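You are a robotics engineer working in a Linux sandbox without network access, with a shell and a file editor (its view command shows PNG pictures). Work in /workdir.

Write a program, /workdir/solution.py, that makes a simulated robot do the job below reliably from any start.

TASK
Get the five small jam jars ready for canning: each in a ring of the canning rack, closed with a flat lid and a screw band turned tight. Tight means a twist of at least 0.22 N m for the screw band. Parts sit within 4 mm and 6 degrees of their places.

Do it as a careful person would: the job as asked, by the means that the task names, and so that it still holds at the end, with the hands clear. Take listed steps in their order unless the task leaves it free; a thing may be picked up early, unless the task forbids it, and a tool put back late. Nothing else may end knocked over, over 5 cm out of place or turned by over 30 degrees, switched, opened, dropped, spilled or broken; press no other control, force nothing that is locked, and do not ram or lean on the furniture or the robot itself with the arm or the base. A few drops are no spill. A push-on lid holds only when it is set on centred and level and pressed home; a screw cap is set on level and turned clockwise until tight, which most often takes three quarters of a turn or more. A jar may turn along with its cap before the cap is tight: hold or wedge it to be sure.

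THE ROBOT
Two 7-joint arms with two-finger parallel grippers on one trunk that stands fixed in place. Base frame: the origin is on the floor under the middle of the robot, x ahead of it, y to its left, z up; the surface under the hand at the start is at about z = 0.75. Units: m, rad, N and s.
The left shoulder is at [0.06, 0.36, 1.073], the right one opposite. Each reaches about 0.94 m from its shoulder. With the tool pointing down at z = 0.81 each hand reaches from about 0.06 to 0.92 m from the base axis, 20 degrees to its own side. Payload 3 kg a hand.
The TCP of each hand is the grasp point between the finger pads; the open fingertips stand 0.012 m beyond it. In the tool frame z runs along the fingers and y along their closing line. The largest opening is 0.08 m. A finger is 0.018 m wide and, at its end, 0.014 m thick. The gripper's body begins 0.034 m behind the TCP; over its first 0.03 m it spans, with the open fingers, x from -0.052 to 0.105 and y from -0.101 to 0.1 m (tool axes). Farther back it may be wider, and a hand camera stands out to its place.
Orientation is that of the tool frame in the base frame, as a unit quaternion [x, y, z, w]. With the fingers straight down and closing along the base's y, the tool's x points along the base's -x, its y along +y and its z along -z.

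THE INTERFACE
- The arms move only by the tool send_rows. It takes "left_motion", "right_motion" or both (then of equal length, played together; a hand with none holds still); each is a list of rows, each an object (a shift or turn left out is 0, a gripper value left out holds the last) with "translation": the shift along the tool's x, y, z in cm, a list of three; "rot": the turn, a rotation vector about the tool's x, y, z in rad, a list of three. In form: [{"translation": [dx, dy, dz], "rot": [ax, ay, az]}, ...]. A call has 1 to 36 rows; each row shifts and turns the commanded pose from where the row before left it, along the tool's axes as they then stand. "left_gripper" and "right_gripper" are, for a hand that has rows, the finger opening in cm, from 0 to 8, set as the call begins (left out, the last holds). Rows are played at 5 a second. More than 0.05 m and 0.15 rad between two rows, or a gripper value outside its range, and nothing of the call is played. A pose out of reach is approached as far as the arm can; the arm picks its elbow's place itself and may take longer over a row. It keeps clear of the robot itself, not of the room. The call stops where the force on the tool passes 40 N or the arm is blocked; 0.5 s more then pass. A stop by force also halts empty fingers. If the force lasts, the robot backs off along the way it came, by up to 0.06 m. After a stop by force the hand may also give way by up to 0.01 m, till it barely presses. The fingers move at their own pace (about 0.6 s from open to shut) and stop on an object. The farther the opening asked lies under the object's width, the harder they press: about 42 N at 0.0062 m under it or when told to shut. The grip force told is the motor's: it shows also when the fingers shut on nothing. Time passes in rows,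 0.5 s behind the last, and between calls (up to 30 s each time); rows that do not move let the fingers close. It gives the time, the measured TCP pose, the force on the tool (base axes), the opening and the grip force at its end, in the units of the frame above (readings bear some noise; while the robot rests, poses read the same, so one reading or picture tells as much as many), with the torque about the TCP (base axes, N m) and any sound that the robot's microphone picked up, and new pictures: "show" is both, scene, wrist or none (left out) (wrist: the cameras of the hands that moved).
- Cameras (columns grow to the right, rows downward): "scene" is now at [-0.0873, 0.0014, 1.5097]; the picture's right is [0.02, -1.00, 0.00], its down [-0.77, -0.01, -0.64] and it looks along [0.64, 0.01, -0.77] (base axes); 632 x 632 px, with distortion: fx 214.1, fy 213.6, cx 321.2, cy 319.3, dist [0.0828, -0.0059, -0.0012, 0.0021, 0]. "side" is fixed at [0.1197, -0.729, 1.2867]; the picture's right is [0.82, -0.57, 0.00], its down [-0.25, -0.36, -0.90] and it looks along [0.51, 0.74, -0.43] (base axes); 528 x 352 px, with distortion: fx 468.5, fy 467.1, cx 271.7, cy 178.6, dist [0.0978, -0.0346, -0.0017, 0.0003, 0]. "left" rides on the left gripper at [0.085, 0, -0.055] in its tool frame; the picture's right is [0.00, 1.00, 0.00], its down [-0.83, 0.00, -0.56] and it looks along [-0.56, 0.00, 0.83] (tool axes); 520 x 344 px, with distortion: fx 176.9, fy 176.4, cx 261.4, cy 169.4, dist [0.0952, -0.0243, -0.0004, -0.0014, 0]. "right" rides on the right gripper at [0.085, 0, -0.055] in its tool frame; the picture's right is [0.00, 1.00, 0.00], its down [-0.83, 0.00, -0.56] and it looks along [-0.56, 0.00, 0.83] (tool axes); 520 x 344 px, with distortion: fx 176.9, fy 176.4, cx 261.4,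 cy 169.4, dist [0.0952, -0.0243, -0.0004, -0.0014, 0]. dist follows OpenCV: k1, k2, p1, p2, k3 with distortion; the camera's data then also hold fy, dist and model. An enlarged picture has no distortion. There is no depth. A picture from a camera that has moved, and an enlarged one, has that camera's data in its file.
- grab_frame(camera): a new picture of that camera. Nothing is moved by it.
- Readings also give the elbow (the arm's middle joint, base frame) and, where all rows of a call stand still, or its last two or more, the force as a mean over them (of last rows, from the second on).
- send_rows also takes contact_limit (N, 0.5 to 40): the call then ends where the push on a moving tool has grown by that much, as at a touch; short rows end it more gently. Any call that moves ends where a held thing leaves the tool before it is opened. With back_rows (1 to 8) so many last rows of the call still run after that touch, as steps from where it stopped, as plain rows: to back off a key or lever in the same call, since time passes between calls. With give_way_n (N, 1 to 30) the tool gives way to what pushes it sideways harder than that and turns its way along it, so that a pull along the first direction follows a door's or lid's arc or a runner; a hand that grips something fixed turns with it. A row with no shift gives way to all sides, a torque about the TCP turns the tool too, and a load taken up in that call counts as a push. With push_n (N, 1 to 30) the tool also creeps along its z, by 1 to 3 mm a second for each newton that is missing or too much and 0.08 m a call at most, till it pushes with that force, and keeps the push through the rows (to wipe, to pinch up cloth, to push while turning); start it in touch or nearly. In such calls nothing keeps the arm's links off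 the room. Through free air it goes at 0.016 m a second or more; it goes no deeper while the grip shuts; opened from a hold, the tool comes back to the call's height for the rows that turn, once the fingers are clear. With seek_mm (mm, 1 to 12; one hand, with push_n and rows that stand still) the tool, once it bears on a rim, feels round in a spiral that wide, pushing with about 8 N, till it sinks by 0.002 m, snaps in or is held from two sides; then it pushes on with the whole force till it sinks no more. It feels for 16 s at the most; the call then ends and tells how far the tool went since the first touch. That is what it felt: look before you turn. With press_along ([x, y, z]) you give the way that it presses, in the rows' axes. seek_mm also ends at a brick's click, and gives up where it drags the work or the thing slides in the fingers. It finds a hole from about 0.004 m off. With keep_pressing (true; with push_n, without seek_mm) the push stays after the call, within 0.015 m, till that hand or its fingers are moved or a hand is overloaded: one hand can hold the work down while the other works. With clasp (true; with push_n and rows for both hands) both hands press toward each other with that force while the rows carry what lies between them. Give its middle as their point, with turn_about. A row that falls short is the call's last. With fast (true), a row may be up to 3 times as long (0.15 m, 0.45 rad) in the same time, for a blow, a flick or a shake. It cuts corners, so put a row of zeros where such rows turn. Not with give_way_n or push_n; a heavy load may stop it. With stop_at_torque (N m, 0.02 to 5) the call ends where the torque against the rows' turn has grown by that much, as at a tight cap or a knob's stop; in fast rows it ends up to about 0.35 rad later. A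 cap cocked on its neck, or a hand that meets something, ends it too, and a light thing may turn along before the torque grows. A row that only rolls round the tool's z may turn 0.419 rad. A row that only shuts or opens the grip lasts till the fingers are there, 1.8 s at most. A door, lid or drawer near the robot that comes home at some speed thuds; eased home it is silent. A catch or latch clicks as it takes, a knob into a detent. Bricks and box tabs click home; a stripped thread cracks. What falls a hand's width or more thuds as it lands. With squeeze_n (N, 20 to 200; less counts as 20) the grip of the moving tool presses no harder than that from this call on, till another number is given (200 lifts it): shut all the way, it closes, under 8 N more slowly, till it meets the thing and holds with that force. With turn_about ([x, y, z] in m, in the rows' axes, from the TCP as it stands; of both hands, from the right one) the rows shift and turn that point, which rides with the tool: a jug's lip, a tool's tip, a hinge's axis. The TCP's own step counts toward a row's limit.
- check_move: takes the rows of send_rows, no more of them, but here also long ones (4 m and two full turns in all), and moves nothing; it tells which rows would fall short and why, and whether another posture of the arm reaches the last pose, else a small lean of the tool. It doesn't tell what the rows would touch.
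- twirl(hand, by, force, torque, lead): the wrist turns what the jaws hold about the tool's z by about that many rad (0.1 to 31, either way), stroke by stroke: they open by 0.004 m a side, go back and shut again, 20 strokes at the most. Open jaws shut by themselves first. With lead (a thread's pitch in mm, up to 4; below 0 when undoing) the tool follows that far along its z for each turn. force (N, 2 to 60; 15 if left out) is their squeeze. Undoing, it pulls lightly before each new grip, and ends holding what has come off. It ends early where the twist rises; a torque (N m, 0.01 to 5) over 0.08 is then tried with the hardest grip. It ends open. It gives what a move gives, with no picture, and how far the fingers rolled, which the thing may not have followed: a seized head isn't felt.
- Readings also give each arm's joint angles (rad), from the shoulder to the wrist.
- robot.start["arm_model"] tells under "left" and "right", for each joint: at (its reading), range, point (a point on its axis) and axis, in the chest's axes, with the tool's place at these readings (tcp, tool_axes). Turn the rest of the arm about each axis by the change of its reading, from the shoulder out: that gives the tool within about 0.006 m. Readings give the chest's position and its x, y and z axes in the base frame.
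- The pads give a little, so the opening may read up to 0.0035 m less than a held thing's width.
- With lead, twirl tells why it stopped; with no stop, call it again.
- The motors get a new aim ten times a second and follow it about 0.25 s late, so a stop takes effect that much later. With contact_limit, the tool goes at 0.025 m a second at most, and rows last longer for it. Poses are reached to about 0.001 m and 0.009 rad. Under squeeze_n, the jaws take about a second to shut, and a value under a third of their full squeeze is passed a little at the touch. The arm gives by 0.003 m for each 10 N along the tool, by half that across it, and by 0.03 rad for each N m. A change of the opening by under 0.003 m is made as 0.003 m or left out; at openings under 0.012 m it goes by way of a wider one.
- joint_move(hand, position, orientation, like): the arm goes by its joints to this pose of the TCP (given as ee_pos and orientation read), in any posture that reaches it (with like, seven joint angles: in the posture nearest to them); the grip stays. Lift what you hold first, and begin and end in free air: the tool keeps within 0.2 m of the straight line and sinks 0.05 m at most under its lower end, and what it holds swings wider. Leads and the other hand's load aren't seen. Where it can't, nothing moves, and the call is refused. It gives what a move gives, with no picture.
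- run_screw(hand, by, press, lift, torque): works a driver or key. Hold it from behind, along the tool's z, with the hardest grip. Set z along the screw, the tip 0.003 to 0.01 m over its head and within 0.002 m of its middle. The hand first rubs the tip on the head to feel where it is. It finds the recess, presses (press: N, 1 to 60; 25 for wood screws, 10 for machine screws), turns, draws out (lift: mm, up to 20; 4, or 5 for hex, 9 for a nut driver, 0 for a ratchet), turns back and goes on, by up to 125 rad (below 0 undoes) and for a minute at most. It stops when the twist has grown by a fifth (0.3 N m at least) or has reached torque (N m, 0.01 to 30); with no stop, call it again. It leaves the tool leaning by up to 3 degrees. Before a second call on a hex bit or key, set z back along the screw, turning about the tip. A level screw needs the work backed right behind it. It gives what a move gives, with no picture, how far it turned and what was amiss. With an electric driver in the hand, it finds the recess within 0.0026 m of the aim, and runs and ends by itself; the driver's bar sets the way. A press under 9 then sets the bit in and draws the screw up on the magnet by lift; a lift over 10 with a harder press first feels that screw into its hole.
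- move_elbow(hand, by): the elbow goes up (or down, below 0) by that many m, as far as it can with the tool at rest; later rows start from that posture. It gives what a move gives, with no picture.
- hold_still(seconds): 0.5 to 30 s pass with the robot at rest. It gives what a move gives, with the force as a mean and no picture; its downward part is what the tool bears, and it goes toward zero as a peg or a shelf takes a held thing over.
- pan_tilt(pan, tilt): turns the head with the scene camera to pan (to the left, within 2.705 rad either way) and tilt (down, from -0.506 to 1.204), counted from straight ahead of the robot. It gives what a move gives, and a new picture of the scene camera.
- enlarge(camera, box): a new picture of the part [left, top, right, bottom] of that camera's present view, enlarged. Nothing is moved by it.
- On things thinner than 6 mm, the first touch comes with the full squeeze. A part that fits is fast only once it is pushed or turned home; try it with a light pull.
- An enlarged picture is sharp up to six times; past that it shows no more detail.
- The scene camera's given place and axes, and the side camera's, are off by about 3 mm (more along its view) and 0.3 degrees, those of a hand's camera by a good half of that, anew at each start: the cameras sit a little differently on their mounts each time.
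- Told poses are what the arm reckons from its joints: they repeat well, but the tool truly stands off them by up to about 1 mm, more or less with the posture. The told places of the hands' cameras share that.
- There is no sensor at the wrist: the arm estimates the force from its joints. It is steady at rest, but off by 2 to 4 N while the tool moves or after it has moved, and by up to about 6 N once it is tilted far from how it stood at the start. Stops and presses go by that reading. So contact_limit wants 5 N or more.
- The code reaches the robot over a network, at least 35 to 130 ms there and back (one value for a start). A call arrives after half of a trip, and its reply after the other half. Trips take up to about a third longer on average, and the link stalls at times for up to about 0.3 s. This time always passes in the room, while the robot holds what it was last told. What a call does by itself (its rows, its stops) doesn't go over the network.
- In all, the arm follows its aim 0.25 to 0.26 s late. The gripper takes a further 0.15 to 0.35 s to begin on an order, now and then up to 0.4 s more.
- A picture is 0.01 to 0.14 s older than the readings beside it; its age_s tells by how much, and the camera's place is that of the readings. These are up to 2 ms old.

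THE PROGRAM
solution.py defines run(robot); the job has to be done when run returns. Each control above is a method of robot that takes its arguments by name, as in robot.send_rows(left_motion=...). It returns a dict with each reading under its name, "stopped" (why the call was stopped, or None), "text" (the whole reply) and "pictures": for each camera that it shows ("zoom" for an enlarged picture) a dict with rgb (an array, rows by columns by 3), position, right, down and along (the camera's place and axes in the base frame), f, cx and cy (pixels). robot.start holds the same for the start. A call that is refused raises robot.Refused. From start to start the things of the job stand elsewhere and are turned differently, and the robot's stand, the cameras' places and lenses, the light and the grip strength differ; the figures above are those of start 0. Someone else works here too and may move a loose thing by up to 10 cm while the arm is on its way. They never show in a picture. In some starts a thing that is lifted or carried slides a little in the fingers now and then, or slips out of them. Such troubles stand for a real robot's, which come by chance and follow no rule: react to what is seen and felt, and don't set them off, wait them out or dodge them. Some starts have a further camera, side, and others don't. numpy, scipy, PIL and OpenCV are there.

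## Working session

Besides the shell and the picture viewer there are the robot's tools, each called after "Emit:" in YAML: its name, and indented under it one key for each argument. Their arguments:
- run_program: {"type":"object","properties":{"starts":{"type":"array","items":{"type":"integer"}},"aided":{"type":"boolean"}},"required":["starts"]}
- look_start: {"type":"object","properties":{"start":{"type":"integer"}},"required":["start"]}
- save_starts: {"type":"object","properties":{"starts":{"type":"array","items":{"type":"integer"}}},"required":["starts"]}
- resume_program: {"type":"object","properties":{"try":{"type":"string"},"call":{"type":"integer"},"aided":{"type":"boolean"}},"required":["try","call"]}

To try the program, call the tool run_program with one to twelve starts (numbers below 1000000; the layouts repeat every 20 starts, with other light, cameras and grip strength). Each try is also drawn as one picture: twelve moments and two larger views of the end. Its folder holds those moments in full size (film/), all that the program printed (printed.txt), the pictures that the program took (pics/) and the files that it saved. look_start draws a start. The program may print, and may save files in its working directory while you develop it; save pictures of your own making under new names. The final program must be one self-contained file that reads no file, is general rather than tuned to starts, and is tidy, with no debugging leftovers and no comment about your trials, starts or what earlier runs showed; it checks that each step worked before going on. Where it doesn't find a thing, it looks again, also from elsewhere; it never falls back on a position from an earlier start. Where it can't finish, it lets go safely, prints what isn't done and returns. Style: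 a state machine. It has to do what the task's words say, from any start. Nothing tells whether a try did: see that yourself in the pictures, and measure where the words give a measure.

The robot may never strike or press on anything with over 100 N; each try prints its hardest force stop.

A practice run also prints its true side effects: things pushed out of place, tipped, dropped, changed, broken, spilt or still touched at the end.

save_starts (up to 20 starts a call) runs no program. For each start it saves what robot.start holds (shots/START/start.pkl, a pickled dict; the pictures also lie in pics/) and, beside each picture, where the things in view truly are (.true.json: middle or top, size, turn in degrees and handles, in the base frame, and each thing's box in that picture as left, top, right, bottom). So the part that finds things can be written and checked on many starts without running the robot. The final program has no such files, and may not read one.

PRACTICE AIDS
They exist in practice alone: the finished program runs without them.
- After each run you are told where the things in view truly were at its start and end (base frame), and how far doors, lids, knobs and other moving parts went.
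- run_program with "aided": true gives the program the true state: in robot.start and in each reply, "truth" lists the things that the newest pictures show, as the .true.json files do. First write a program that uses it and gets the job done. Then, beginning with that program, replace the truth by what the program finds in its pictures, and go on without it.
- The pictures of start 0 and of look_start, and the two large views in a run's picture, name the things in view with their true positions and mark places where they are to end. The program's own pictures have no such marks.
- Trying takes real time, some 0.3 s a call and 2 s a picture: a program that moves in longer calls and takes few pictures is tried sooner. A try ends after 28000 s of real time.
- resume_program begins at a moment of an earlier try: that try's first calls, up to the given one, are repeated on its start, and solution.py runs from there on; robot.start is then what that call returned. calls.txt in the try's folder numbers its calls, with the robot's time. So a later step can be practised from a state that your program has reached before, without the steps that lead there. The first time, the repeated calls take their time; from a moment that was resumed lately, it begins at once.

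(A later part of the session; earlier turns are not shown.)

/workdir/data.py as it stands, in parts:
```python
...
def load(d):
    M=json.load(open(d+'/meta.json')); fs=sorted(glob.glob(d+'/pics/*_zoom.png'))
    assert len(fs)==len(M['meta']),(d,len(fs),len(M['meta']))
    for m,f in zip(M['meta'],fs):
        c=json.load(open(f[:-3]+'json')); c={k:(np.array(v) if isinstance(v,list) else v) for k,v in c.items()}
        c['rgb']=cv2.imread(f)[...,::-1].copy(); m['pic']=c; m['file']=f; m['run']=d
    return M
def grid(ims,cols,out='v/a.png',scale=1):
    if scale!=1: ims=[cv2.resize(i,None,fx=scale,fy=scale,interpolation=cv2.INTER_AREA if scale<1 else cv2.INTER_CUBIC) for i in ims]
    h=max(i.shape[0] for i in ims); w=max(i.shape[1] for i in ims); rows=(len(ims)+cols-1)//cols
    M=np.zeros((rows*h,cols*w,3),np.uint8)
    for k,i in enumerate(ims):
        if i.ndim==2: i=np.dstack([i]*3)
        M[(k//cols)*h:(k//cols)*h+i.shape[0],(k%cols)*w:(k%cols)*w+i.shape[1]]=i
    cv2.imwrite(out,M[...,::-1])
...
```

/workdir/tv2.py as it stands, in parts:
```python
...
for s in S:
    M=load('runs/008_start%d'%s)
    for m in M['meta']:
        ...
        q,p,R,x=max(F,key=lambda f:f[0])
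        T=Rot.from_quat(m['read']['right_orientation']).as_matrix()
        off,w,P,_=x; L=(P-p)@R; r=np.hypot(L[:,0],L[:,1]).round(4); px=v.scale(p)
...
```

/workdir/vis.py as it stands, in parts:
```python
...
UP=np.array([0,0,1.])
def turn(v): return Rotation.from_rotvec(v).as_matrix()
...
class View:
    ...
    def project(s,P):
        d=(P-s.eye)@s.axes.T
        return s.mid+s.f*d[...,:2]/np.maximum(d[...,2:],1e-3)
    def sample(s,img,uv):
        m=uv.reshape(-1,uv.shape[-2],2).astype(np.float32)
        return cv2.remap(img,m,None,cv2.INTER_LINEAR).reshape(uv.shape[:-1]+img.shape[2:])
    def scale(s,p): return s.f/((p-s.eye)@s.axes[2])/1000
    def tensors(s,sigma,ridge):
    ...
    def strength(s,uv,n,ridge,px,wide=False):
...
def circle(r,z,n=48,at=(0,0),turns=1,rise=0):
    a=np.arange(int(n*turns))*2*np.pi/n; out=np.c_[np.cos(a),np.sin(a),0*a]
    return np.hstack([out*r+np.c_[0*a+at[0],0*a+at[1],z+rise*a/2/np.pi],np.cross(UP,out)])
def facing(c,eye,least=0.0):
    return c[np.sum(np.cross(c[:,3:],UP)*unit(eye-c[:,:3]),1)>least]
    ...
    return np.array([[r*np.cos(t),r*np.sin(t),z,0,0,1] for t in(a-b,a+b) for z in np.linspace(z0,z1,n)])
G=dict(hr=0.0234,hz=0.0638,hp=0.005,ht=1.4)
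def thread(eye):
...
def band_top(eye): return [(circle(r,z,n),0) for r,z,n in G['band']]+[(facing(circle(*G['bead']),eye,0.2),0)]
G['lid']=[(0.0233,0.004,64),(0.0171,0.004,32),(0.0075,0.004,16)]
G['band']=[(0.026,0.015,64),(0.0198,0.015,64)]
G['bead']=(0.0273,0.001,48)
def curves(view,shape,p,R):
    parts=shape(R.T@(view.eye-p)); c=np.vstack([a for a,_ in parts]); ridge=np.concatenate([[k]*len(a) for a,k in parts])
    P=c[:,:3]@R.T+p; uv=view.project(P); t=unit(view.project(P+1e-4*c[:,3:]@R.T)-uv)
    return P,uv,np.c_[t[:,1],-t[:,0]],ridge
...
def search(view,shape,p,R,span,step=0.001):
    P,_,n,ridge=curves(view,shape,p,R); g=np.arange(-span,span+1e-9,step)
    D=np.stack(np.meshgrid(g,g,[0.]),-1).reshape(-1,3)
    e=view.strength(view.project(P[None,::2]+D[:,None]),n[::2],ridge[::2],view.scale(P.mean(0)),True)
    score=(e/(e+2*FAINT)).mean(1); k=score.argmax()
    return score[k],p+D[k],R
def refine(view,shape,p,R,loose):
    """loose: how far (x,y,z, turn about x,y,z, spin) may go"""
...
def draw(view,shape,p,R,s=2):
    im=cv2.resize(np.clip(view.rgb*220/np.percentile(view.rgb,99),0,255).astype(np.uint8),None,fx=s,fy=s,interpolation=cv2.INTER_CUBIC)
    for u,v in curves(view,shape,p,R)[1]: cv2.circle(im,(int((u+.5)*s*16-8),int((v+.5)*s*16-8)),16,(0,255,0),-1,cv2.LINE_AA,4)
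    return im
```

View /workdir/v/a.png

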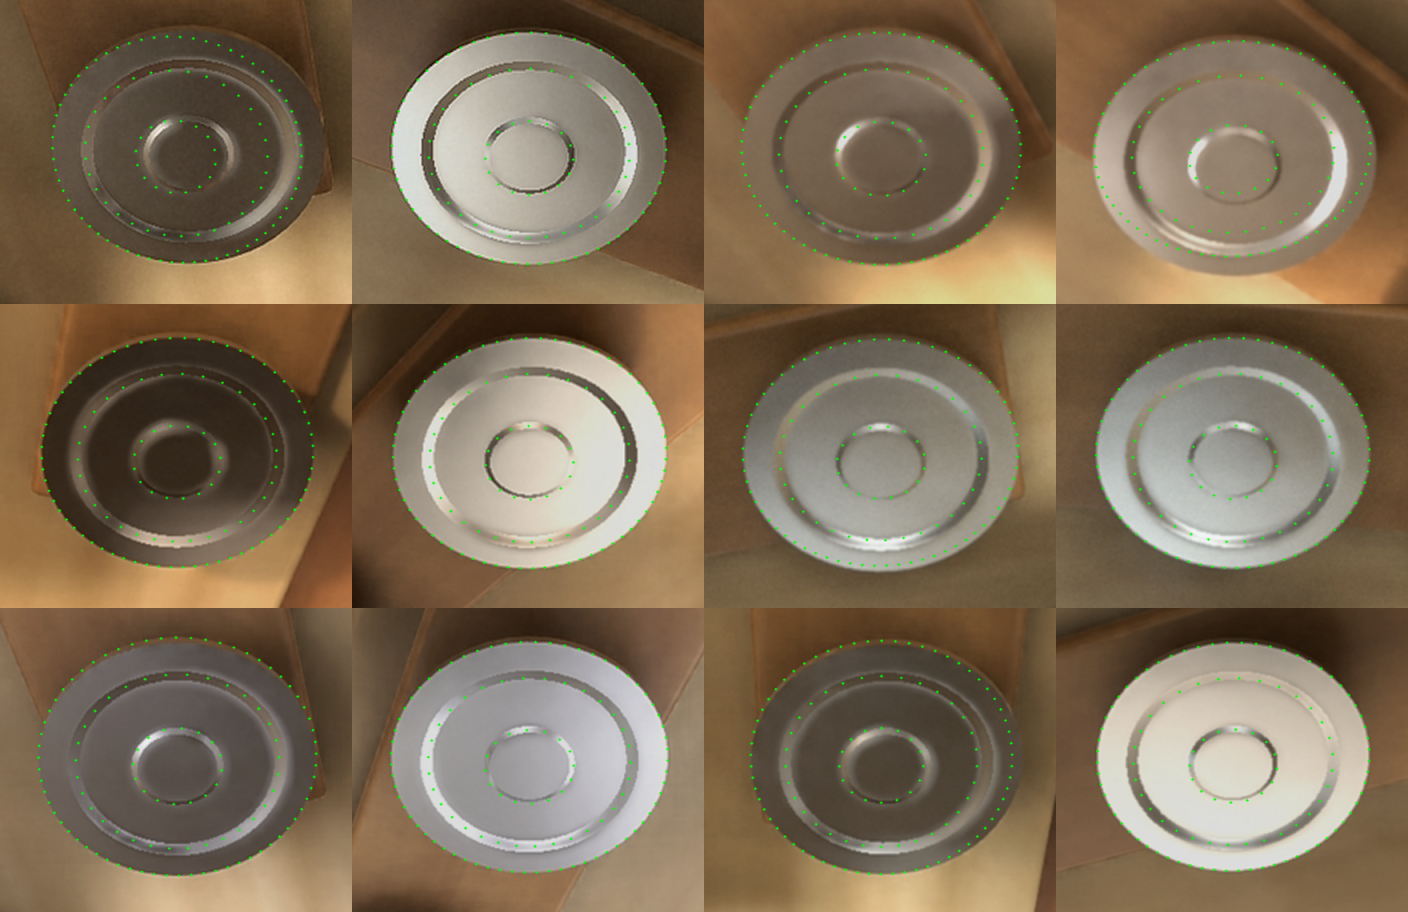

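```bash
cd /workdir && sed -i "s/^G\['lid'\]=.*/G['lid']=[(0.024,0.004,64)]/" vis.py && cat >> tv2.py <<'E'
E
python3 tv2.py lid && python3 tv2.py band
```

```text
20 0 q 0.63 tilt [-1.  -1.7] err tool [ 1.3 -3.7  1.4] 0.10s 0.56 ['-0.01 0.63']
20 0 q 0.87 tilt [-0.1  0.2] err tool [ 0.7 -1.6  1.5] 0.09s 0.72 ['-0.01 0.87']
21 0 q 0.65 tilt [-0.2  0.5] err tool [ 0.9 -1.5 -2.7] 0.09s 0.63 ['0.01 0.65']
21 0 q 0.21 tilt [ 2.1 -2.6] err tool [ 2.8 -1.6  4.4] 0.08s 0.48 ['0.04 0.21']
22 0 q 0.82 tilt [-0.1 -0.1] err tool [-0.2  0.7  0.9] 0.10s 0.68 ['-0.00 0.82']
22 0 q 0.86 tilt [-0.3  0.3] err tool [-1.2  3.5  0.2] 0.10s 0.83 ['-0.00 0.86']
24 0 q 0.77 tilt [0.  0.4] err tool [ 0.7 -0.7 -0.1] 0.09s 0.64 ['0.00 0.77']
24 0 q 0.86 tilt [-0.1  0.3] err tool [-0.6 -0.9  0.2] 0.09s 0.84 ['0.00 0.86']
26 0 q 0.63 tilt [-1.  -1.5] err tool [ 0.1  0.2 -3. ] 0.08s 0.67 ['0.01 0.63']
26 0 q 0.87 tilt [0.1 0.2] err tool [-1.7  0.2 -3.1] 0.09s 0.79 ['-0.01 0.87']
28 0 q 0.70 tilt [-0.  -1.9] err tool [-0.7  3.4  1.2] 0.09s 0.62 ['0.00 0.70']
28 0 q 0.90 tilt [-0.2  0.3] err tool [-0.6  2.5  0.4] 0.09s 0.88 ['0.00 0.90']
30 0 q 0.78 tilt [ 0.1 -0.2] err tool [0.9 1.9 0. ] 0.08s 0.73 ['-0.01 0.78']
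30 0 q 0.78 tilt [-0.2 -0.2] err tool [0.4 1.8 0.3] 0.08s 0.72 ['0.00 0.78']
31 0 q 0.69 tilt [-0.5 -2. ] err tool [ 1.1 -2.  -3.1] 0.09s 0.51 ['0.00 0.69']
31 0 q 0.90 tilt [-0.3  0.1] err tool [ 1.4 -2.2 -2.7] 0.09s 0.87 ['0.00 0.90']
32 0 q 0.84 tilt [0.1 0.4] err tool [ 0.8  1.  -0.4] 0.09s 0.81 ['0.00 0.84']
32 0 q 0.90 tilt [0.1 0.1] err tool [ 0.7  1.4 -0.6] 0.09s 0.72 ['-0.00 0.90']
36 0 q 0.81 tilt [-0.1 -0.2] err tool [ 0.7 -0.2 -2. ] 0.09s 0.82 ['-0.01 0.81']
36 0 q 0.23 tilt [-4.  -1.9] err tool [2.4 1.2 6.3] 0.10s 0.48 ['0.00 0.23']
20 0 q 0.37 tilt [-2.4 -0.4] err tool [ 0.1 -1.7  0.4] 0.27s 0.67 ['-0.01 0.82', '-0.27 0.35', '0.02 0.72', '0.49 0.04', '0.12 0.35', '-0.07 0.02', '-0.03 0.81', '0.19 0.44']
20 19 q 0.44 tilt [ -1.  -18.8] err tool [ 2.5 -1.8 -0.1] 0.30s 0.72 ['-0.19 0.45', '0.09 0.41', '0.08 0.52']
20 0 q 0.39 tilt [-0.9 -0.7] err tool [ 1.9 -2.3 -0.6] 0.25s 0.75 ['-0.11 0.54', '0.23 0.22', '0.08 0.47']
20 0 q 0.41 tilt [-1.   0.2] err tool [ 0.7 -2.6  0.4] 0.25s 0.73 ['-0.38 0.19', '0.06 0.59', '0.13 0.63']
21 0 q 0.57 tilt [-0.6  0.6] err tool [ 2.2 -1.9 -4.4] 0.25s 0.74 ['-0.03 0.75', '0.00 0.49', '0.38 0.03']
21 0 q 0.61 tilt [-1.   0.2] err tool [ 1.9 -1.5 -3.9] 0.26s 0.76 ['-0.03 0.71', '-0.01 0.59', '0.30 0.19']
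22 0 q 0.46 tilt [-0.4  0.6] err tool [-0.5  2.9 -0.8] 0.27s 0.73 ['-0.28 0.29', '0.09 0.66', '0.22 0.31']
22 0 q 0.49 tilt [-0.7  0.5] err tool [-0.7  2.7 -1. ] 0.25s 0.90 ['-0.24 0.33', '0.06 0.70', '0.26 0.25']
22 0 q 0.40 tilt [0.4 0.1] err tool [ 0.2  1.5 -2.1] 0.27s 0.76 ['-0.23 0.34', '0.02 0.53', '0.38 0.05']
24 0 q 0.38 tilt [-0.6  0.3] err tool [ 1.2 -1.2 -0.9] 0.29s 0.75 ['-0.18 0.45', '0.21 0.33', '0.26 0.33']
24 0 q 0.47 tilt [-0.5  0.2] err tool [ 1.5 -1.4 -1.4] 0.29s 0.64 ['-0.12 0.60', '0.12 0.38', '0.34 0.25']
24 0 q 0.37 tilt [-0.4 -0.8] err tool [-0.1 -0.1 -0.8] 0.26s 0.72 ['-0.25 0.30', '0.17 0.38', '0.08 0.67']
26 0 q 0.35 tilt [-1.  -0.2] err tool [ 0.5 -0.  -5. ] 0.26s 0.73 ['-0.17 0.51', '0.25 0.20', '0.34 0.25']
26 0 q 0.46 tilt [-0.6 -0. ] err tool [-0.6  0.1 -4. ] 0.31s 0.62 ['-0.31 0.23', '0.07 0.71', '0.22 0.28']
26 17 q 0.42 tilt [ -1.8 -17.5] err tool [-0.9 -0.4 -3.7] 0.32s 0.70 ['-0.31 0.19', '0.09 0.60', '0.12 0.69']
26 0 q 0.38 tilt [-0.6 -0.6] err tool [-0.2  0.3 -5.3] 0.26s 0.62 ['-0.10 0.52', '0.09 0.28', '0.38 0.12']
28 0 q 0.49 tilt [-0.7  0.5] err tool [ 0.   2.6 -0.3] 0.27s 0.86 ['-0.25 0.33', '0.08 0.68', '0.23 0.32']
28 0 q 0.36 tilt [-1.2  1.1] err tool [ 0.7  2.4 -0.5] 0.30s 0.68 ['-0.20 0.41', '0.18 0.36', '0.38 0.11']
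30 0 q 0.38 tilt [-2.8 -0.1] err tool [0.5 0.9 0.2] 0.28s 0.78 ['-0.17 0.42', '0.16 0.30', '0.09 0.72', '0.15 0.57']
31 0 q 0.29 tilt [ 4.4 -1. ] err tool [ 1.2 -1.8  1.3] 0.24s 0.55 ['-0.07 0.29', '-0.02 0.32', '0.58 0.02', '0.45 0.05', '0.22 0.42']
31 14 q 0.42 tilt [ -1.2 -14. ] err tool [ 1.8 -2.4 -3.4] 0.25s 0.75 ['-0.30 0.26', '0.12 0.55', '0.13 0.63']
32 0 q 0.40 tilt [ 0.1 -1.2] err tool [ 0.7  0.4 -1.5] 0.22s 0.73 ['-0.15 0.45', '0.11 0.34', '0.12 0.49']
32 21 q 0.48 tilt [  0.3 -20.7] err tool [ 3.1  0.8 -1.9] 0.25s 0.67 ['-0.08 0.70', '0.14 0.31', '0.22 0.32']
36 0 q 0.45 tilt [-0.4  0. ] err tool [ 1.3 -0.1 -3.3] 0.25s 0.85 ['-0.30 0.26', '0.09 0.66', '0.16 0.41']
36 0 q 0.42 tilt [-1.   0.1] err tool [ 1.1 -2.1 -3.6] 0.24s 0.79 ['-0.19 0.49', '0.13 0.41', '0.46 0.03']
```

View /workdir/v/a.png

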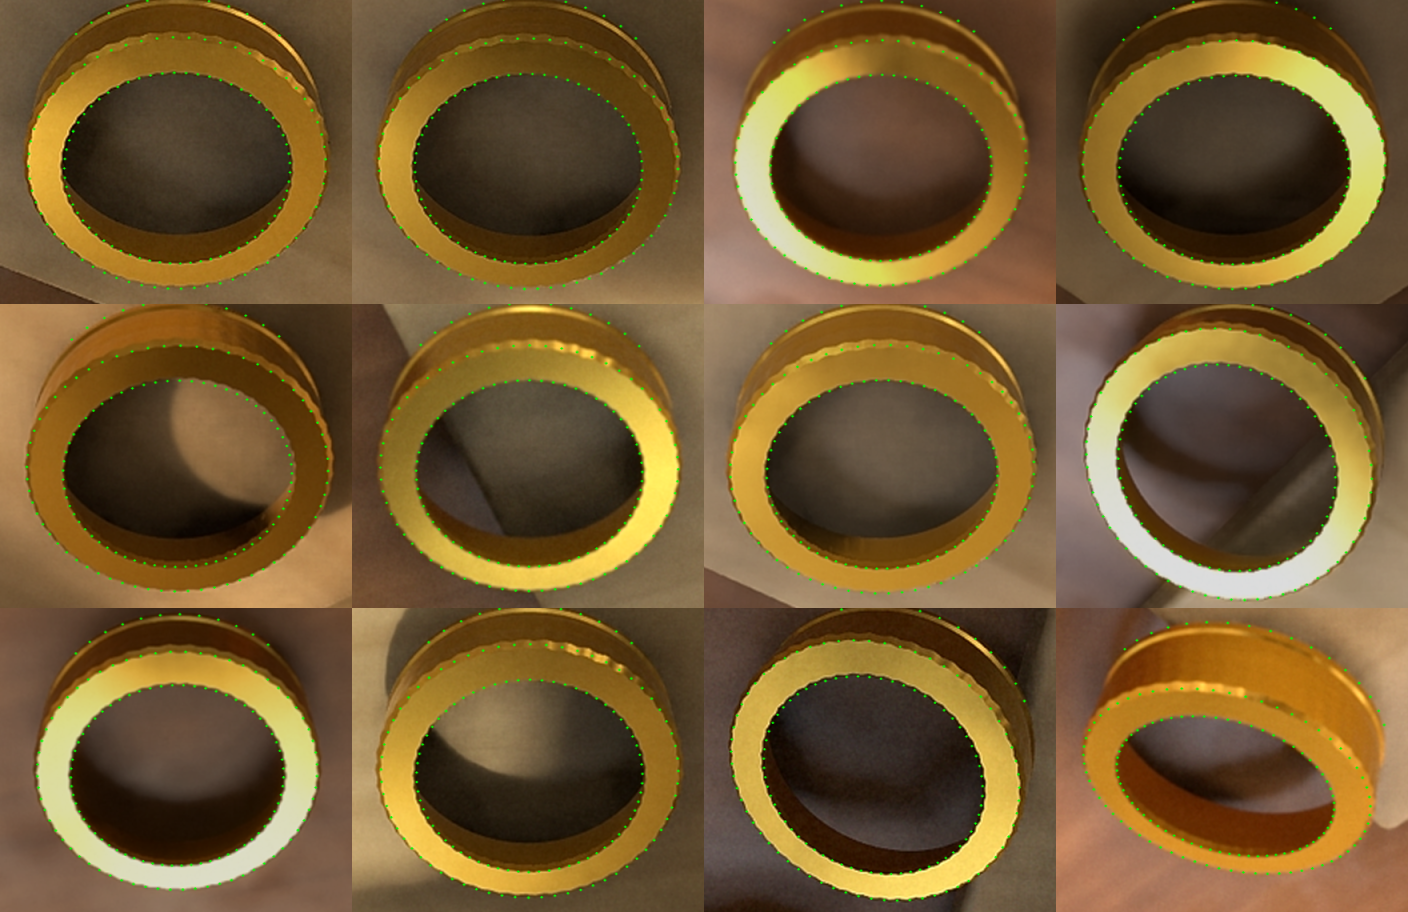

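```bash
cd /workdir && cat > tv3.py <<'E'
from data import *
from vis import *
import vis
S=(20,21,22,24,26,28,30,31,32,36)
D={'lid':[], 'band':[]}
for s in S:
    M=load('runs/008_start%d'%s)
    for m in M['meta']:
        if m['tag'] in D and m['target']['tilt']==0:
            t=min([t for t in m['truth'] if m['tag'] in t['name']],key=lambda t:np.linalg.norm(np.subtract(t['centre'],m['target']['centre'])))
            D[m['tag']].append((s,View(m['pic']),np.array(t['centre']),Rot.from_quat(m['read']['right_orientation']).as_matrix()))
def fit(v,shape,p0):
    _,p,R=search(v,shape,p0,np.eye(3),0.006,0.001)
    return refine(v,shape,p,R,[.1,.1,.02,1e-6,1e-6,1e-6,1e-6])
def prof(v,p,rs,z,sel=None):
    out=[]
    for r in rs:
        sh=lambda eye:[(circle(r,z,96) if sel is None else facing(circle(r,z,96),eye,0.3) if sel>0 else facing(circle(r,z,96)*[1,1,1,-1,-1,1],eye,0.3),0)]
        P,uv,n,k=curves(v,sh,p,np.eye(3)); e=v.strength(uv,n,k,v.scale(p)); out.append((e/(e+0.05)).mean())
    return np.array(out)
def peaks(rs,a): return [(round(rs[i]*1000,2),round(a[i],2)) for i in range(1,len(a)-1) if a[i]>a[i-1] and a[i]>a[i+1] and a[i]>0.1]
rs=np.arange(0.004,0.03,0.00005); A=[]; dl={}
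for s,v,c,T in D['lid']:
    q,p,R,_=fit(v,lid_top,c-[0,0,0.002])
    if q>0.7: dl.setdefault(s,[]).append(T.T@(p+[0,0,0.002]-c)); A.append([prof(v,p,rs,0.004,k) for k in(None,1,-1)])
    else: print('poor',s,q)
for a in np.mean(A,0): print('lid',peaks(rs,a))
rs=np.arange(0.017,0.034,0.00005)
for it,(ro,ri) in enumerate([(0.0262,0.0203),(0.0261,0.0202),(0.0261,0.0203),(0.026,0.0202),(0.0262,0.0201),(0.0263,0.0202)]):
    G['band']=[(ro,0.015,64),(ri,0.015,64)]; sh=lambda eye:band_top(eye)[:2]; A=[];E=[];Q=[]
    for s,v,c,T in D['band']:
        c=c.copy(); c[2]=0.7695 if c[2]>0.763 else 0.7575
        q,p,R,_=fit(v,sh,c-[0,0,0.0075]); Q.append(q)
        if s in dl: E.append(T.T@(p+[0,0,0.0075]-c)-np.mean(dl[s],0))
        if it==1: A.append([prof(v,p,rs,0.015,1),prof(v,p,rs,0.015,-1),prof(v,p,rs,0.001,1),prof(v,p,rs,0.0,-1)])
    print(ro,ri,np.mean(Q).round(3),(np.median(E,0)*1000).round(2),(np.std(E,0)*1000).round(2))
    if A:
        for a in np.mean(A,0): print('band',peaks(rs,a))
E
python3 tv3.py
```

```text
poor 20 0.4770540097289878
poor 21 0.6440996082734504
poor 26 0.4731024998844494
poor 28 0.5087093972583501
poor 31 0.5282818611167688
poor 36 0.685586105291855
lid [(np.float64(6.8), np.float64(0.55)), (np.float64(8.05), np.float64(0.44)), (np.float64(16.95), np.float64(0.55)), (np.float64(18.95), np.float64(0.62)), (np.float64(24.0), np.float64(0.82)), (np.float64(28.95), np.float64(0.1)), (np.float64(29.6), np.float64(0.11))]
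lid [(np.float64(7.0), np.float64(0.55)), (np.float64(8.55), np.float64(0.57)), (np.float64(17.35), np.float64(0.52)), (np.float64(18.9), np.float64(0.51)), (np.float64(24.0), np.float64(0.84)), (np.float64(26.1), np.float64(0.11)), (np.float64(27.7), np.float64(0.18)), (np.float64(27.9), np.float64(0.18)), (np.float64(29.5), np.float64(0.26)), (np.float64(29.6), np.float64(0.26)), (np.float64(29.8), np.float64(0.26))]
lid [(np.float64(6.6), np.float64(0.55)), (np.float64(7.6), np.float64(0.56)), (np.float64(16.4), np.float64(0.6)), (np.float64(19.0), np.float64(0.62)), (np.float64(24.0), np.float64(0.8))]
0.0262 0.0203 0.685 [ 0.09 -0.1   0.28] [0.49 0.68 0.38]
0.0261 0.0202 0.68 [ 0.45 -0.1  -0.21] [0.49 0.68 0.38]
band [(np.float64(20.3), np.float64(0.81)), (np.float64(26.0), np.float64(0.62)), (np.float64(27.45), np.float64(0.73)), (np.float64(32.1), np.float64(0.68)), (np.float64(32.2), np.float64(0.68))]
band [(np.float64(20.25), np.float64(0.86)), (np.float64(26.1), np.float64(0.75))]
band [(np.float64(19.75), np.float64(0.44)), (np.float64(20.95), np.float64(0.54)), (np.float64(21.15), np.float64(0.54)), (np.float64(26.15), np.float64(0.79)), (np.float64(27.1), np.float64(0.81)), (np.float64(30.2), np.float64(0.13)), (np.float64(30.45), np.float64(0.13)), (np.float64(31.15), np.float64(0.14)), (np.float64(32.0), np.float64(0.13)), (np.float64(32.1), np.float64(0.13)), (np.float64(32.6), np.float64(0.13)), (np.float64(33.9), np.float64(0.1))]
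band [(np.float64(25.25), np.float64(0.67)), (np.float64(27.85), np.float64(0.18)), (np.float64(31.4), np.float64(0.38)), (np.float64(31.55), np.float64(0.38)), (np.float64(32.3), np.float64(0.36))]
0.0261 0.0203 0.689 [ 0.26 -0.12 -0.04] [0.51 0.67 0.4 ]
0.026 0.0202 0.694 [ 0.62 -0.12 -0.54] [0.51 0.67 0.4 ]
0.0262 0.0201 0.551 [ 0.47 -0.08 -0.23] [0.51 0.69 0.37]
0.0263 0.0202 0.57 [ 0.11 -0.1   0.3 ] [0.49 0.69 0.38]
```

```bash
cd /workdir && python3 - <<'E'
import re
s=open('vis.py').read()
s=s.replace("G['lid']=[(0.024,0.004,64)]","G['lid']=[(0.024,0.004,64),(0.01895,0.004,32),(0.0169,0.0033,24),(0.0068,0.0042,8)]")
s=s.replace("G['band']=[(0.026,0.015,64),(0.0198,0.015,64)]","G['band']=[(0.0261,0.015,64),(0.0203,0.015,64)]").replace("G['bead']=(0.0273,0.001,48)","G['bead']=(0.0271,0.001,48)").replace("hr=0.0234","hr=0.0233")
s=s.replace("def curves(","""G.update(rr=0.072,ro=0.0325,ri=0.0297,rz=0.025,pr=0.112,h1=0.030,h2=0.094,hole=0.0055)
def around(r,first=0): return [(r*np.cos(a),r*np.sin(a)) for a in (np.arange(5)+first)*2*np.pi/5]
def rack_top(eye):
    return [(circle(G['pr'],0.003,96),0)]+[(circle(G['hole'],0.003,10,at),0) for at in [(0,0)]+around(G['h1'],.5)+around(G['h2'],.5)]+[(circle(r,G['rz'],24,at),0) for at in around(G['rr']) for r in(G['ro'],G['ri'])]
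def curves(""")
open('vis.py','w').write(s)
E
cat > tv4.py <<'E'
from data import *
from vis import *
import time
S=(20,21,22,24,26,28,30,31,32,36)
rng=np.random.default_rng(0); ims=[]; fits=[]
for s in S:
    M=load('runs/008_start%d'%s)
    for m in M['meta']:
        if m['tag']!='rack': continue
        t=m['target']; v=View(m['pic']); c=np.array(t['centre']); c[2]=0.762; p0=c+rng.uniform(-1,1,3)*[.012,.012,.002]
        t0=time.time()
        H=sorted([search(v,rack_top,p0,turn(UP*a),0.021,0.003) for a in np.radians(np.arange(0,72,4))],key=lambda h:-h[0])[:3]
        q,p,R,x=max([refine(v,rack_top,p,R,[.1,.1,.02,1e-6,1e-6,1,1e-6]) for _,p,R in H],key=lambda f:f[0])
        T=Rot.from_quat(m['read'][m['cam']+'_orientation']).as_matrix()
        print(s,m['cam'],'q %.2f'%q,'err tool',(T.T@(p-c)*1000).round(1),'yaw',round((np.degrees(np.arctan2(R[1,0],R[0,0]))-t['yaw']-90+36)%72-36,1),'%.2fs'%(time.time()-t0),'%.2f'%H[0][0])
        ims.append(draw(v,rack_top,p,R,2)[:620,150:900]); fits.append((v,p,R))
grid(ims[:4],2,scale=1)
def prof(mk,rs):
    out=[]
    for r in rs:
        e=[]
        for v,p,R in fits:
            P,uv,n,k=curves(v,lambda eye:mk(r,eye),p,R); a=v.strength(uv,n,k,v.scale(p)); e.append((a/(a+0.05)).mean())
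        out.append(np.mean(e))
    a=out; return [(float(round(rs[i]*1000,2)),float(round(a[i],2))) for i in range(1,len(a)-1) if a[i]>a[i-1] and a[i]>a[i+1] and a[i]>0.1]
print('plate',prof(lambda r,e:[(circle(r,0.003,96),0)],np.arange(.108,.116,.0001)))
print('hole',prof(lambda r,e:[(circle(r,0.003,10,at),0) for at in around(G['h1'],.5)],np.arange(.003,.008,.0001)))
print('hole2',prof(lambda r,e:[(circle(r,0.003,10,at),0) for at in around(G['h2'],.5)],np.arange(.003,.008,.0001)))
print('h1',prof(lambda r,e:[(circle(G['hole'],0.003,10,at),0) for at in around(r,.5)],np.arange(.026,.034,.0001)))
print('h2',prof(lambda r,e:[(circle(G['hole'],0.003,10,at),0) for at in around(r,.5)],np.arange(.09,.1,.0001)))
print('ring',prof(lambda r,e:[(circle(r,G['rz'],24,at),0) for at in around(G['rr'])],np.arange(.026,.036,.0001)))
print('rr',prof(lambda r,e:[(circle(k,G['rz'],24,at),0) for at in around(r) for k in(G['ro'],G['ri'])],np.arange(.068,.076,.0001)))
print('rz',prof(lambda r,e:[(circle(k,r,24,at),0) for at in around(G['rr']) for k in(G['ro'],G['ri'])],np.arange(.016,.03,.0001)))
E
python3 tv4.py
```

```text
20 left q 0.27 err tool [-0.1 -2.3 -0.8] yaw -1.7 0.46s 0.55
20 right q 0.35 err tool [ 0.8 -3.6  1.3] yaw -1.0 0.42s 0.53
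21 left q 0.41 err tool [-0.9  0.4 -0.4] yaw -0.2 0.32s 0.61
21 right q 0.29 err tool [ 0.6 -1.6 -1.6] yaw -0.3 0.33s 0.51
22 left q 0.41 err tool [-2.1 -0.5 -1.4] yaw 0.1 0.32s 0.63
22 right q 0.41 err tool [-1.3  1.5  0. ] yaw -0.3 0.34s 0.59
24 left q 0.38 err tool [ 2.4 -0.9  0.7] yaw 0.3 0.35s 0.59
24 right q 0.23 err tool [ 0.6 -1.2  0.2] yaw 0.6 0.36s 0.49
26 left q 0.26 err tool [ 3.6  0.9 -0.8] yaw 1.3 0.36s 0.56
26 right q 0.25 err tool [-2.1 -0.3 -2.5] yaw -1.5 0.37s 0.48
28 left q 0.21 err tool [ 1.3 -0.5  1. ] yaw 1.2 0.37s 0.53
28 right q 0.31 err tool [-1.2  2.5  0.7] yaw 1.1 0.35s 0.54
30 left q 0.23 err tool [ 3.8 -1.2 -3.2] yaw -0.7 0.37s 0.56
30 right q 0.41 err tool [0.4 1.8 0.2] yaw -0.3 0.38s 0.65
31 left q 0.41 err tool [ 1.9 -2.6 -1.7] yaw -0.1 0.30s 0.60
31 right q 0.33 err tool [ 0.5 -2.4 -3.2] yaw 0.0 0.33s 0.50
32 left q 0.41 err tool [-0.1  2.3 -0.2] yaw 0.2 0.36s 0.58
32 right q 0.41 err tool [ 0.5 -0.   0.4] yaw 0.2 0.34s 0.61
36 left q 0.23 err tool [ 3.3 -1.  -0.2] yaw -0.9 0.30s 0.60
36 right q 0.35 err tool [-0.7  0.1 -1.7] yaw -0.6 0.37s 0.50
plate [(112.1, 0.61)]
hole [(5.7, 0.75)]
hole2 [(5.6, 0.62), (5.8, 0.62)]
h1 [(30.1, 0.74)]
h2 [(94.2, 0.63)]
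ring [(31.2, 0.54), (31.5, 0.54)]
rr [(73.2, 0.53), (74.5, 0.51)]
rz [(21.7, 0.53), (23.3, 0.53), (23.7, 0.53)]
```

View /workdir/v/a.png

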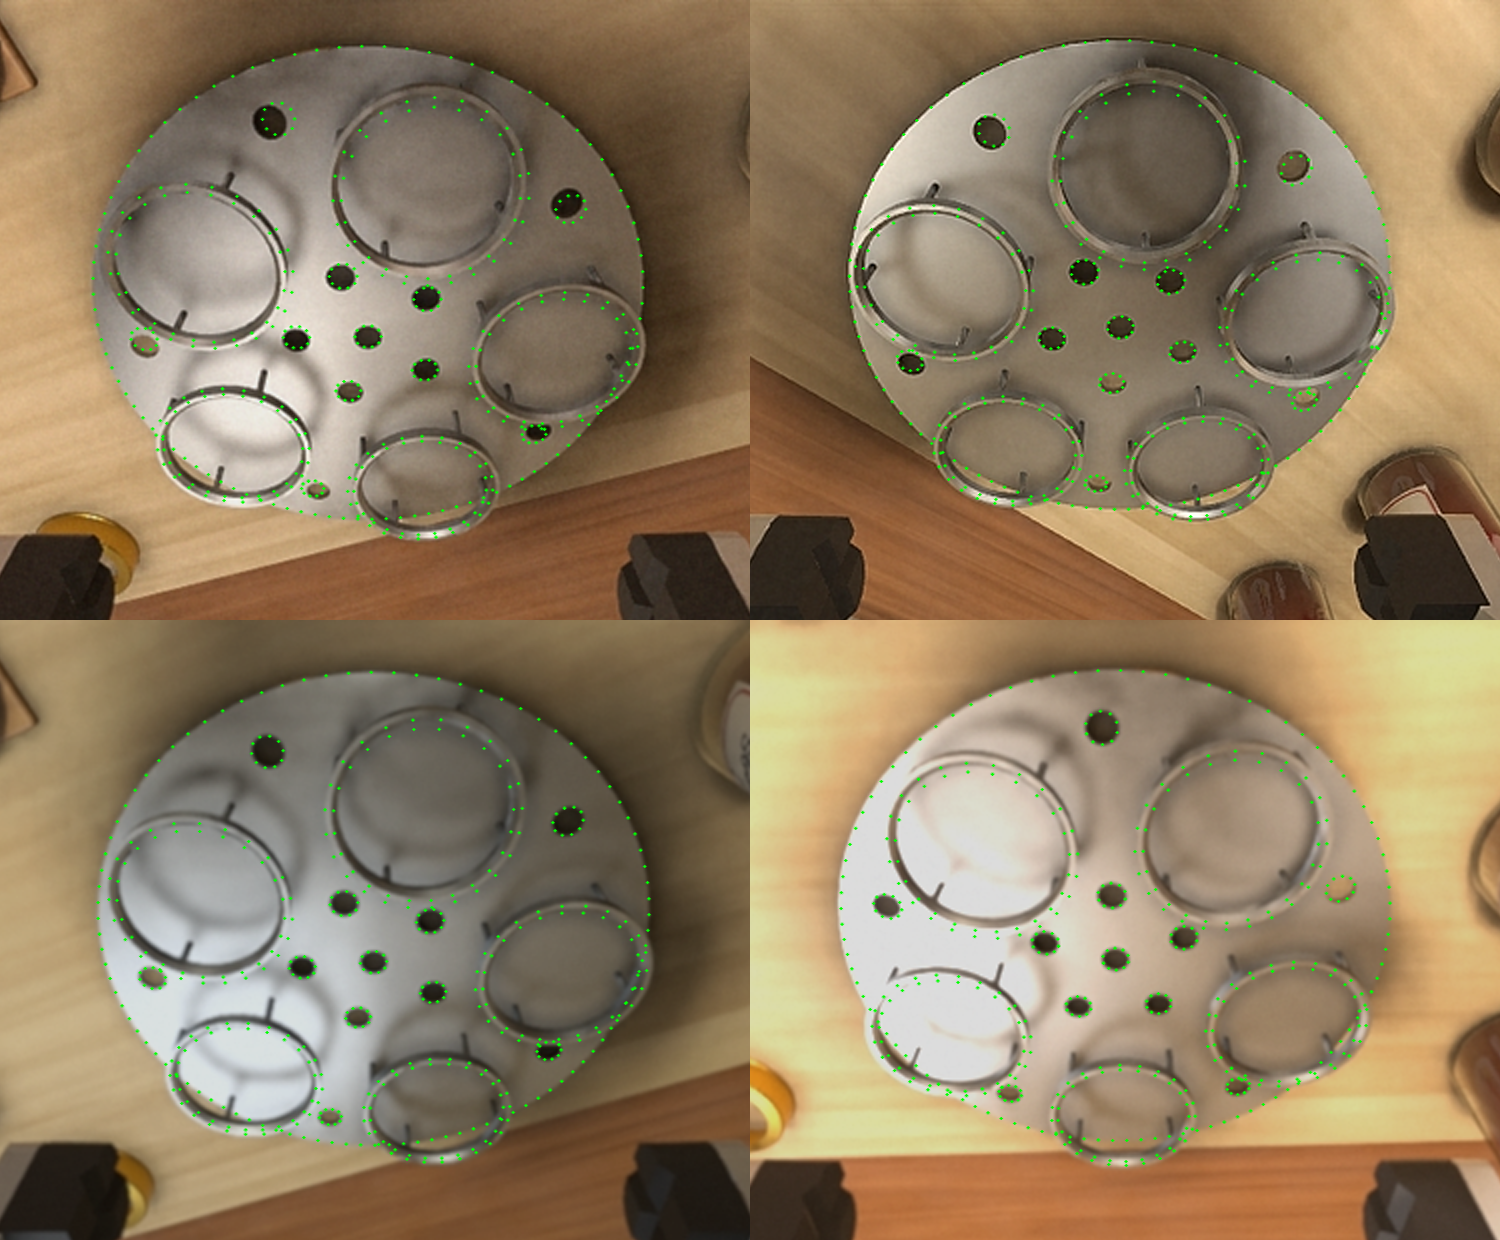

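```bash
cd /workdir && cat > tv5.py <<'E'
from data import *
from vis import *
import time,itertools
S=(20,21,22,24,26,28,30,31,32,36)
rng=np.random.default_rng(0); ims=[]; fits=[]
G.update(hole=0.0057,h2=0.094)
plate=lambda e:rack_top(e)[:12]
for s in S:
    M=load('runs/008_start%d'%s)
    for m in M['meta']:
        if m['tag']!='rack': continue
        t=m['target']; v=View(m['pic']); c=np.array(t['centre']); c[2]=0.762; p0=c+rng.uniform(-1,1,3)*[.012,.012,.002]
        t0=time.time()
        H=sorted([search(v,plate,p0,turn(UP*a),0.021,0.002) for a in np.radians(np.arange(0,72,4))],key=lambda h:-h[0])[:3]
        q,p,R,x=max([refine(v,plate,p,R,[.1,.1,.02,1e-6,1e-6,1,1e-6]) for _,p,R in H],key=lambda f:f[0])
        T=Rot.from_quat(m['read'][m['cam']+'_orientation']).as_matrix()
        print(s,m['cam'],'q %.2f'%q,'err tool',(T.T@(p-c)*1000).round(1),'yaw',round((np.degrees(np.arctan2(R[1,0],R[0,0]))-t['yaw']-90+36)%72-36,1),'%.2fs'%(time.time()-t0),'%.2f'%H[0][0])
        fits.append((v,p,R))
def sc(mk):
    e=[]
    for v,p,R in fits[::2]:
        P,uv,n,k=curves(v,mk,p,R); a=v.strength(uv,n,k,v.scale(p)); e.append((a/(a+0.05)).mean())
    return np.mean(e)
out=[]
for rr,r,z in itertools.product(np.arange(.073,.0751,.0005),np.arange(.028,.036,.0003),np.arange(.016,.0271,.001)):
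    out.append((sc(lambda e:[(circle(r,z,24,at),0) for at in around(rr)]),rr,r,z))
for o in sorted(out)[::-1][:14]: print('%.3f'%o[0],np.round(np.array(o[1:])*1000,1))
E
python3 tv5.py
```

```text
20 left q 0.67 err tool [-0.  -2.4 -1.6] yaw 0.2 0.30s 0.54
20 right q 0.69 err tool [ 0.8 -3.6  1.5] yaw 0.2 0.30s 0.53
21 left q 0.55 err tool [-0.9  0.4 -0.5] yaw -0.4 0.31s 0.77
21 right q 0.44 err tool [ 1.  -2.1 -2.7] yaw -0.3 0.28s 0.50
22 left q 0.63 err tool [-2.1 -0.4 -1.4] yaw -0.0 0.29s 0.74
22 right q 0.64 err tool [-1.3  1.5  0. ] yaw -0.2 0.28s 0.74
24 left q 0.68 err tool [ 2.4 -1.1  0.5] yaw -0.0 0.32s 0.65
24 right q 0.53 err tool [-0.4 -1.3  0.6] yaw -0.1 0.30s 0.56
26 left q 0.68 err tool [0.  0.7 1.5] yaw -0.1 0.30s 0.57
26 right q 0.65 err tool [-1.7  0.3 -3.5] yaw -0.1 0.31s 0.47
28 left q 0.71 err tool [ 1.3 -0.8 -1.7] yaw 0.2 0.28s 0.53
28 right q 0.61 err tool [-1.1  2.4  0.5] yaw 0.3 0.28s 0.61
30 left q 0.62 err tool [ 0.8 -1.4 -1.5] yaw 0.0 0.35s 0.66
30 right q 0.67 err tool [0.4 1.9 0.3] yaw -0.4 0.31s 0.72
31 left q 0.72 err tool [ 1.8 -2.7 -1.7] yaw -0.1 0.34s 0.66
31 right q 0.58 err tool [ 0.8 -2.4 -3.5] yaw -0.0 0.27s 0.53
32 left q 0.59 err tool [-0.1  2.3 -0.2] yaw 0.2 0.29s 0.72
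32 right q 0.61 err tool [ 0.5 -0.   0.4] yaw 0.2 0.30s 0.69
36 left q 0.64 err tool [ 3.3 -1.6 -2. ] yaw -0.3 0.30s 0.62
36 right q 0.57 err tool [-0.7  0.1 -1.9] yaw -0.2 0.31s 0.49
0.648 [74.5 32.2 23. ]
0.648 [74.5 32.2 22. ]
0.646 [75.  32.2 23. ]
0.645 [75.  32.2 22. ]
0.644 [75.  32.5 23. ]
0.644 [74.5 31.9 23. ]
0.643 [74.5 32.5 23. ]
0.643 [75.  32.5 22. ]
0.641 [74.5 31.9 22. ]
0.639 [75.  31.9 23. ]
0.639 [75.  31.9 22. ]
0.639 [74.5 32.5 22. ]
0.632 [74.  32.2 23. ]
0.632 [75.  32.8 23. ]
```

```bash
cd /workdir && rm -f v/a.png && sed -i '/^def sc/,$d' tv5.py && sed -i 's/^        print(s,m/        0 and print(s,m/' tv5.py && cat >> tv5.py <<'E'
ims=[]
for z in (0.020,0.0225,0.025):
    acc=0; g=np.arange(-0.04,0.04,0.0002); X,Y=np.meshgrid(g,g)
    for v,p,R in fits:
        t=v.tensors(0.8,False); mag=np.sqrt(t[...,0]+t[...,2]); mag=mag/(mag+0.08)
        for k in range(5):
            Q=R@turn(UP*k*2*np.pi/5); P=np.dstack([X+0.0745,Y,X*0+z])@Q.T+p
            acc=acc+v.sample(mag,v.project(P))
    acc/=100; ims.append(np.clip((acc-acc.min())/(acc.max()-acc.min())*255,0,255).astype(np.uint8))
    for nm,a in(('x',acc[170:230].mean(0)),('y',acc[:,170:230].mean(1))):
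        print(z,nm,[(round(float(g[i]*1000),1),round(float(a[i]),2)) for i in range(1,399) if a[i]>a[i-1] and a[i]>a[i+1] and a[i]>0.35])
v,p,R=fits[0]
for v,p,R in (fits[0],fits[1],fits[10]):
    P=np.dstack([X+0.0745,Y,X*0+0.025])@(R@turn(UP*2*2*np.pi/5)).T+p; im=v.sample(v.rgb,v.project(P)); im=np.clip(im*230/np.percentile(im,99),0,255).astype(np.uint8)
    for r in(0.030,0.034): cv2.circle(im,(200,200),int(r/0.0002),(0,255,0),1)
    ims.append(im)
grid(ims,3)
E
python3 tv5.py
```

```text
0.02 x [(-33.6, 0.47), (-30.6, 0.55), (27.8, 0.55), (30.2, 0.57), (31.2, 0.57), (34.2, 0.56)]
0.02 y [(-33.6, 0.5), (-31.2, 0.58), (28.4, 0.51), (30.8, 0.54), (33.2, 0.46)]
0.0225 x [(-36.6, 0.35), (-32.0, 0.55), (-29.4, 0.44), (24.2, 0.47), (28.2, 0.59), (30.4, 0.54), (32.8, 0.6)]
0.0225 y [(-32.0, 0.57), (-28.6, 0.52), (25.6, 0.42), (30.2, 0.52), (31.4, 0.51)]
0.025 x [(-38.2, 0.36), (-33.6, 0.45), (-31.4, 0.47), (25.8, 0.53), (29.8, 0.58), (32.2, 0.57)]
0.025 y [(-36.0, 0.38), (-33.0, 0.5), (-30.4, 0.51), (-26.8, 0.43), (24.2, 0.41), (27.2, 0.42), (30.6, 0.54), (33.0, 0.44)]
```

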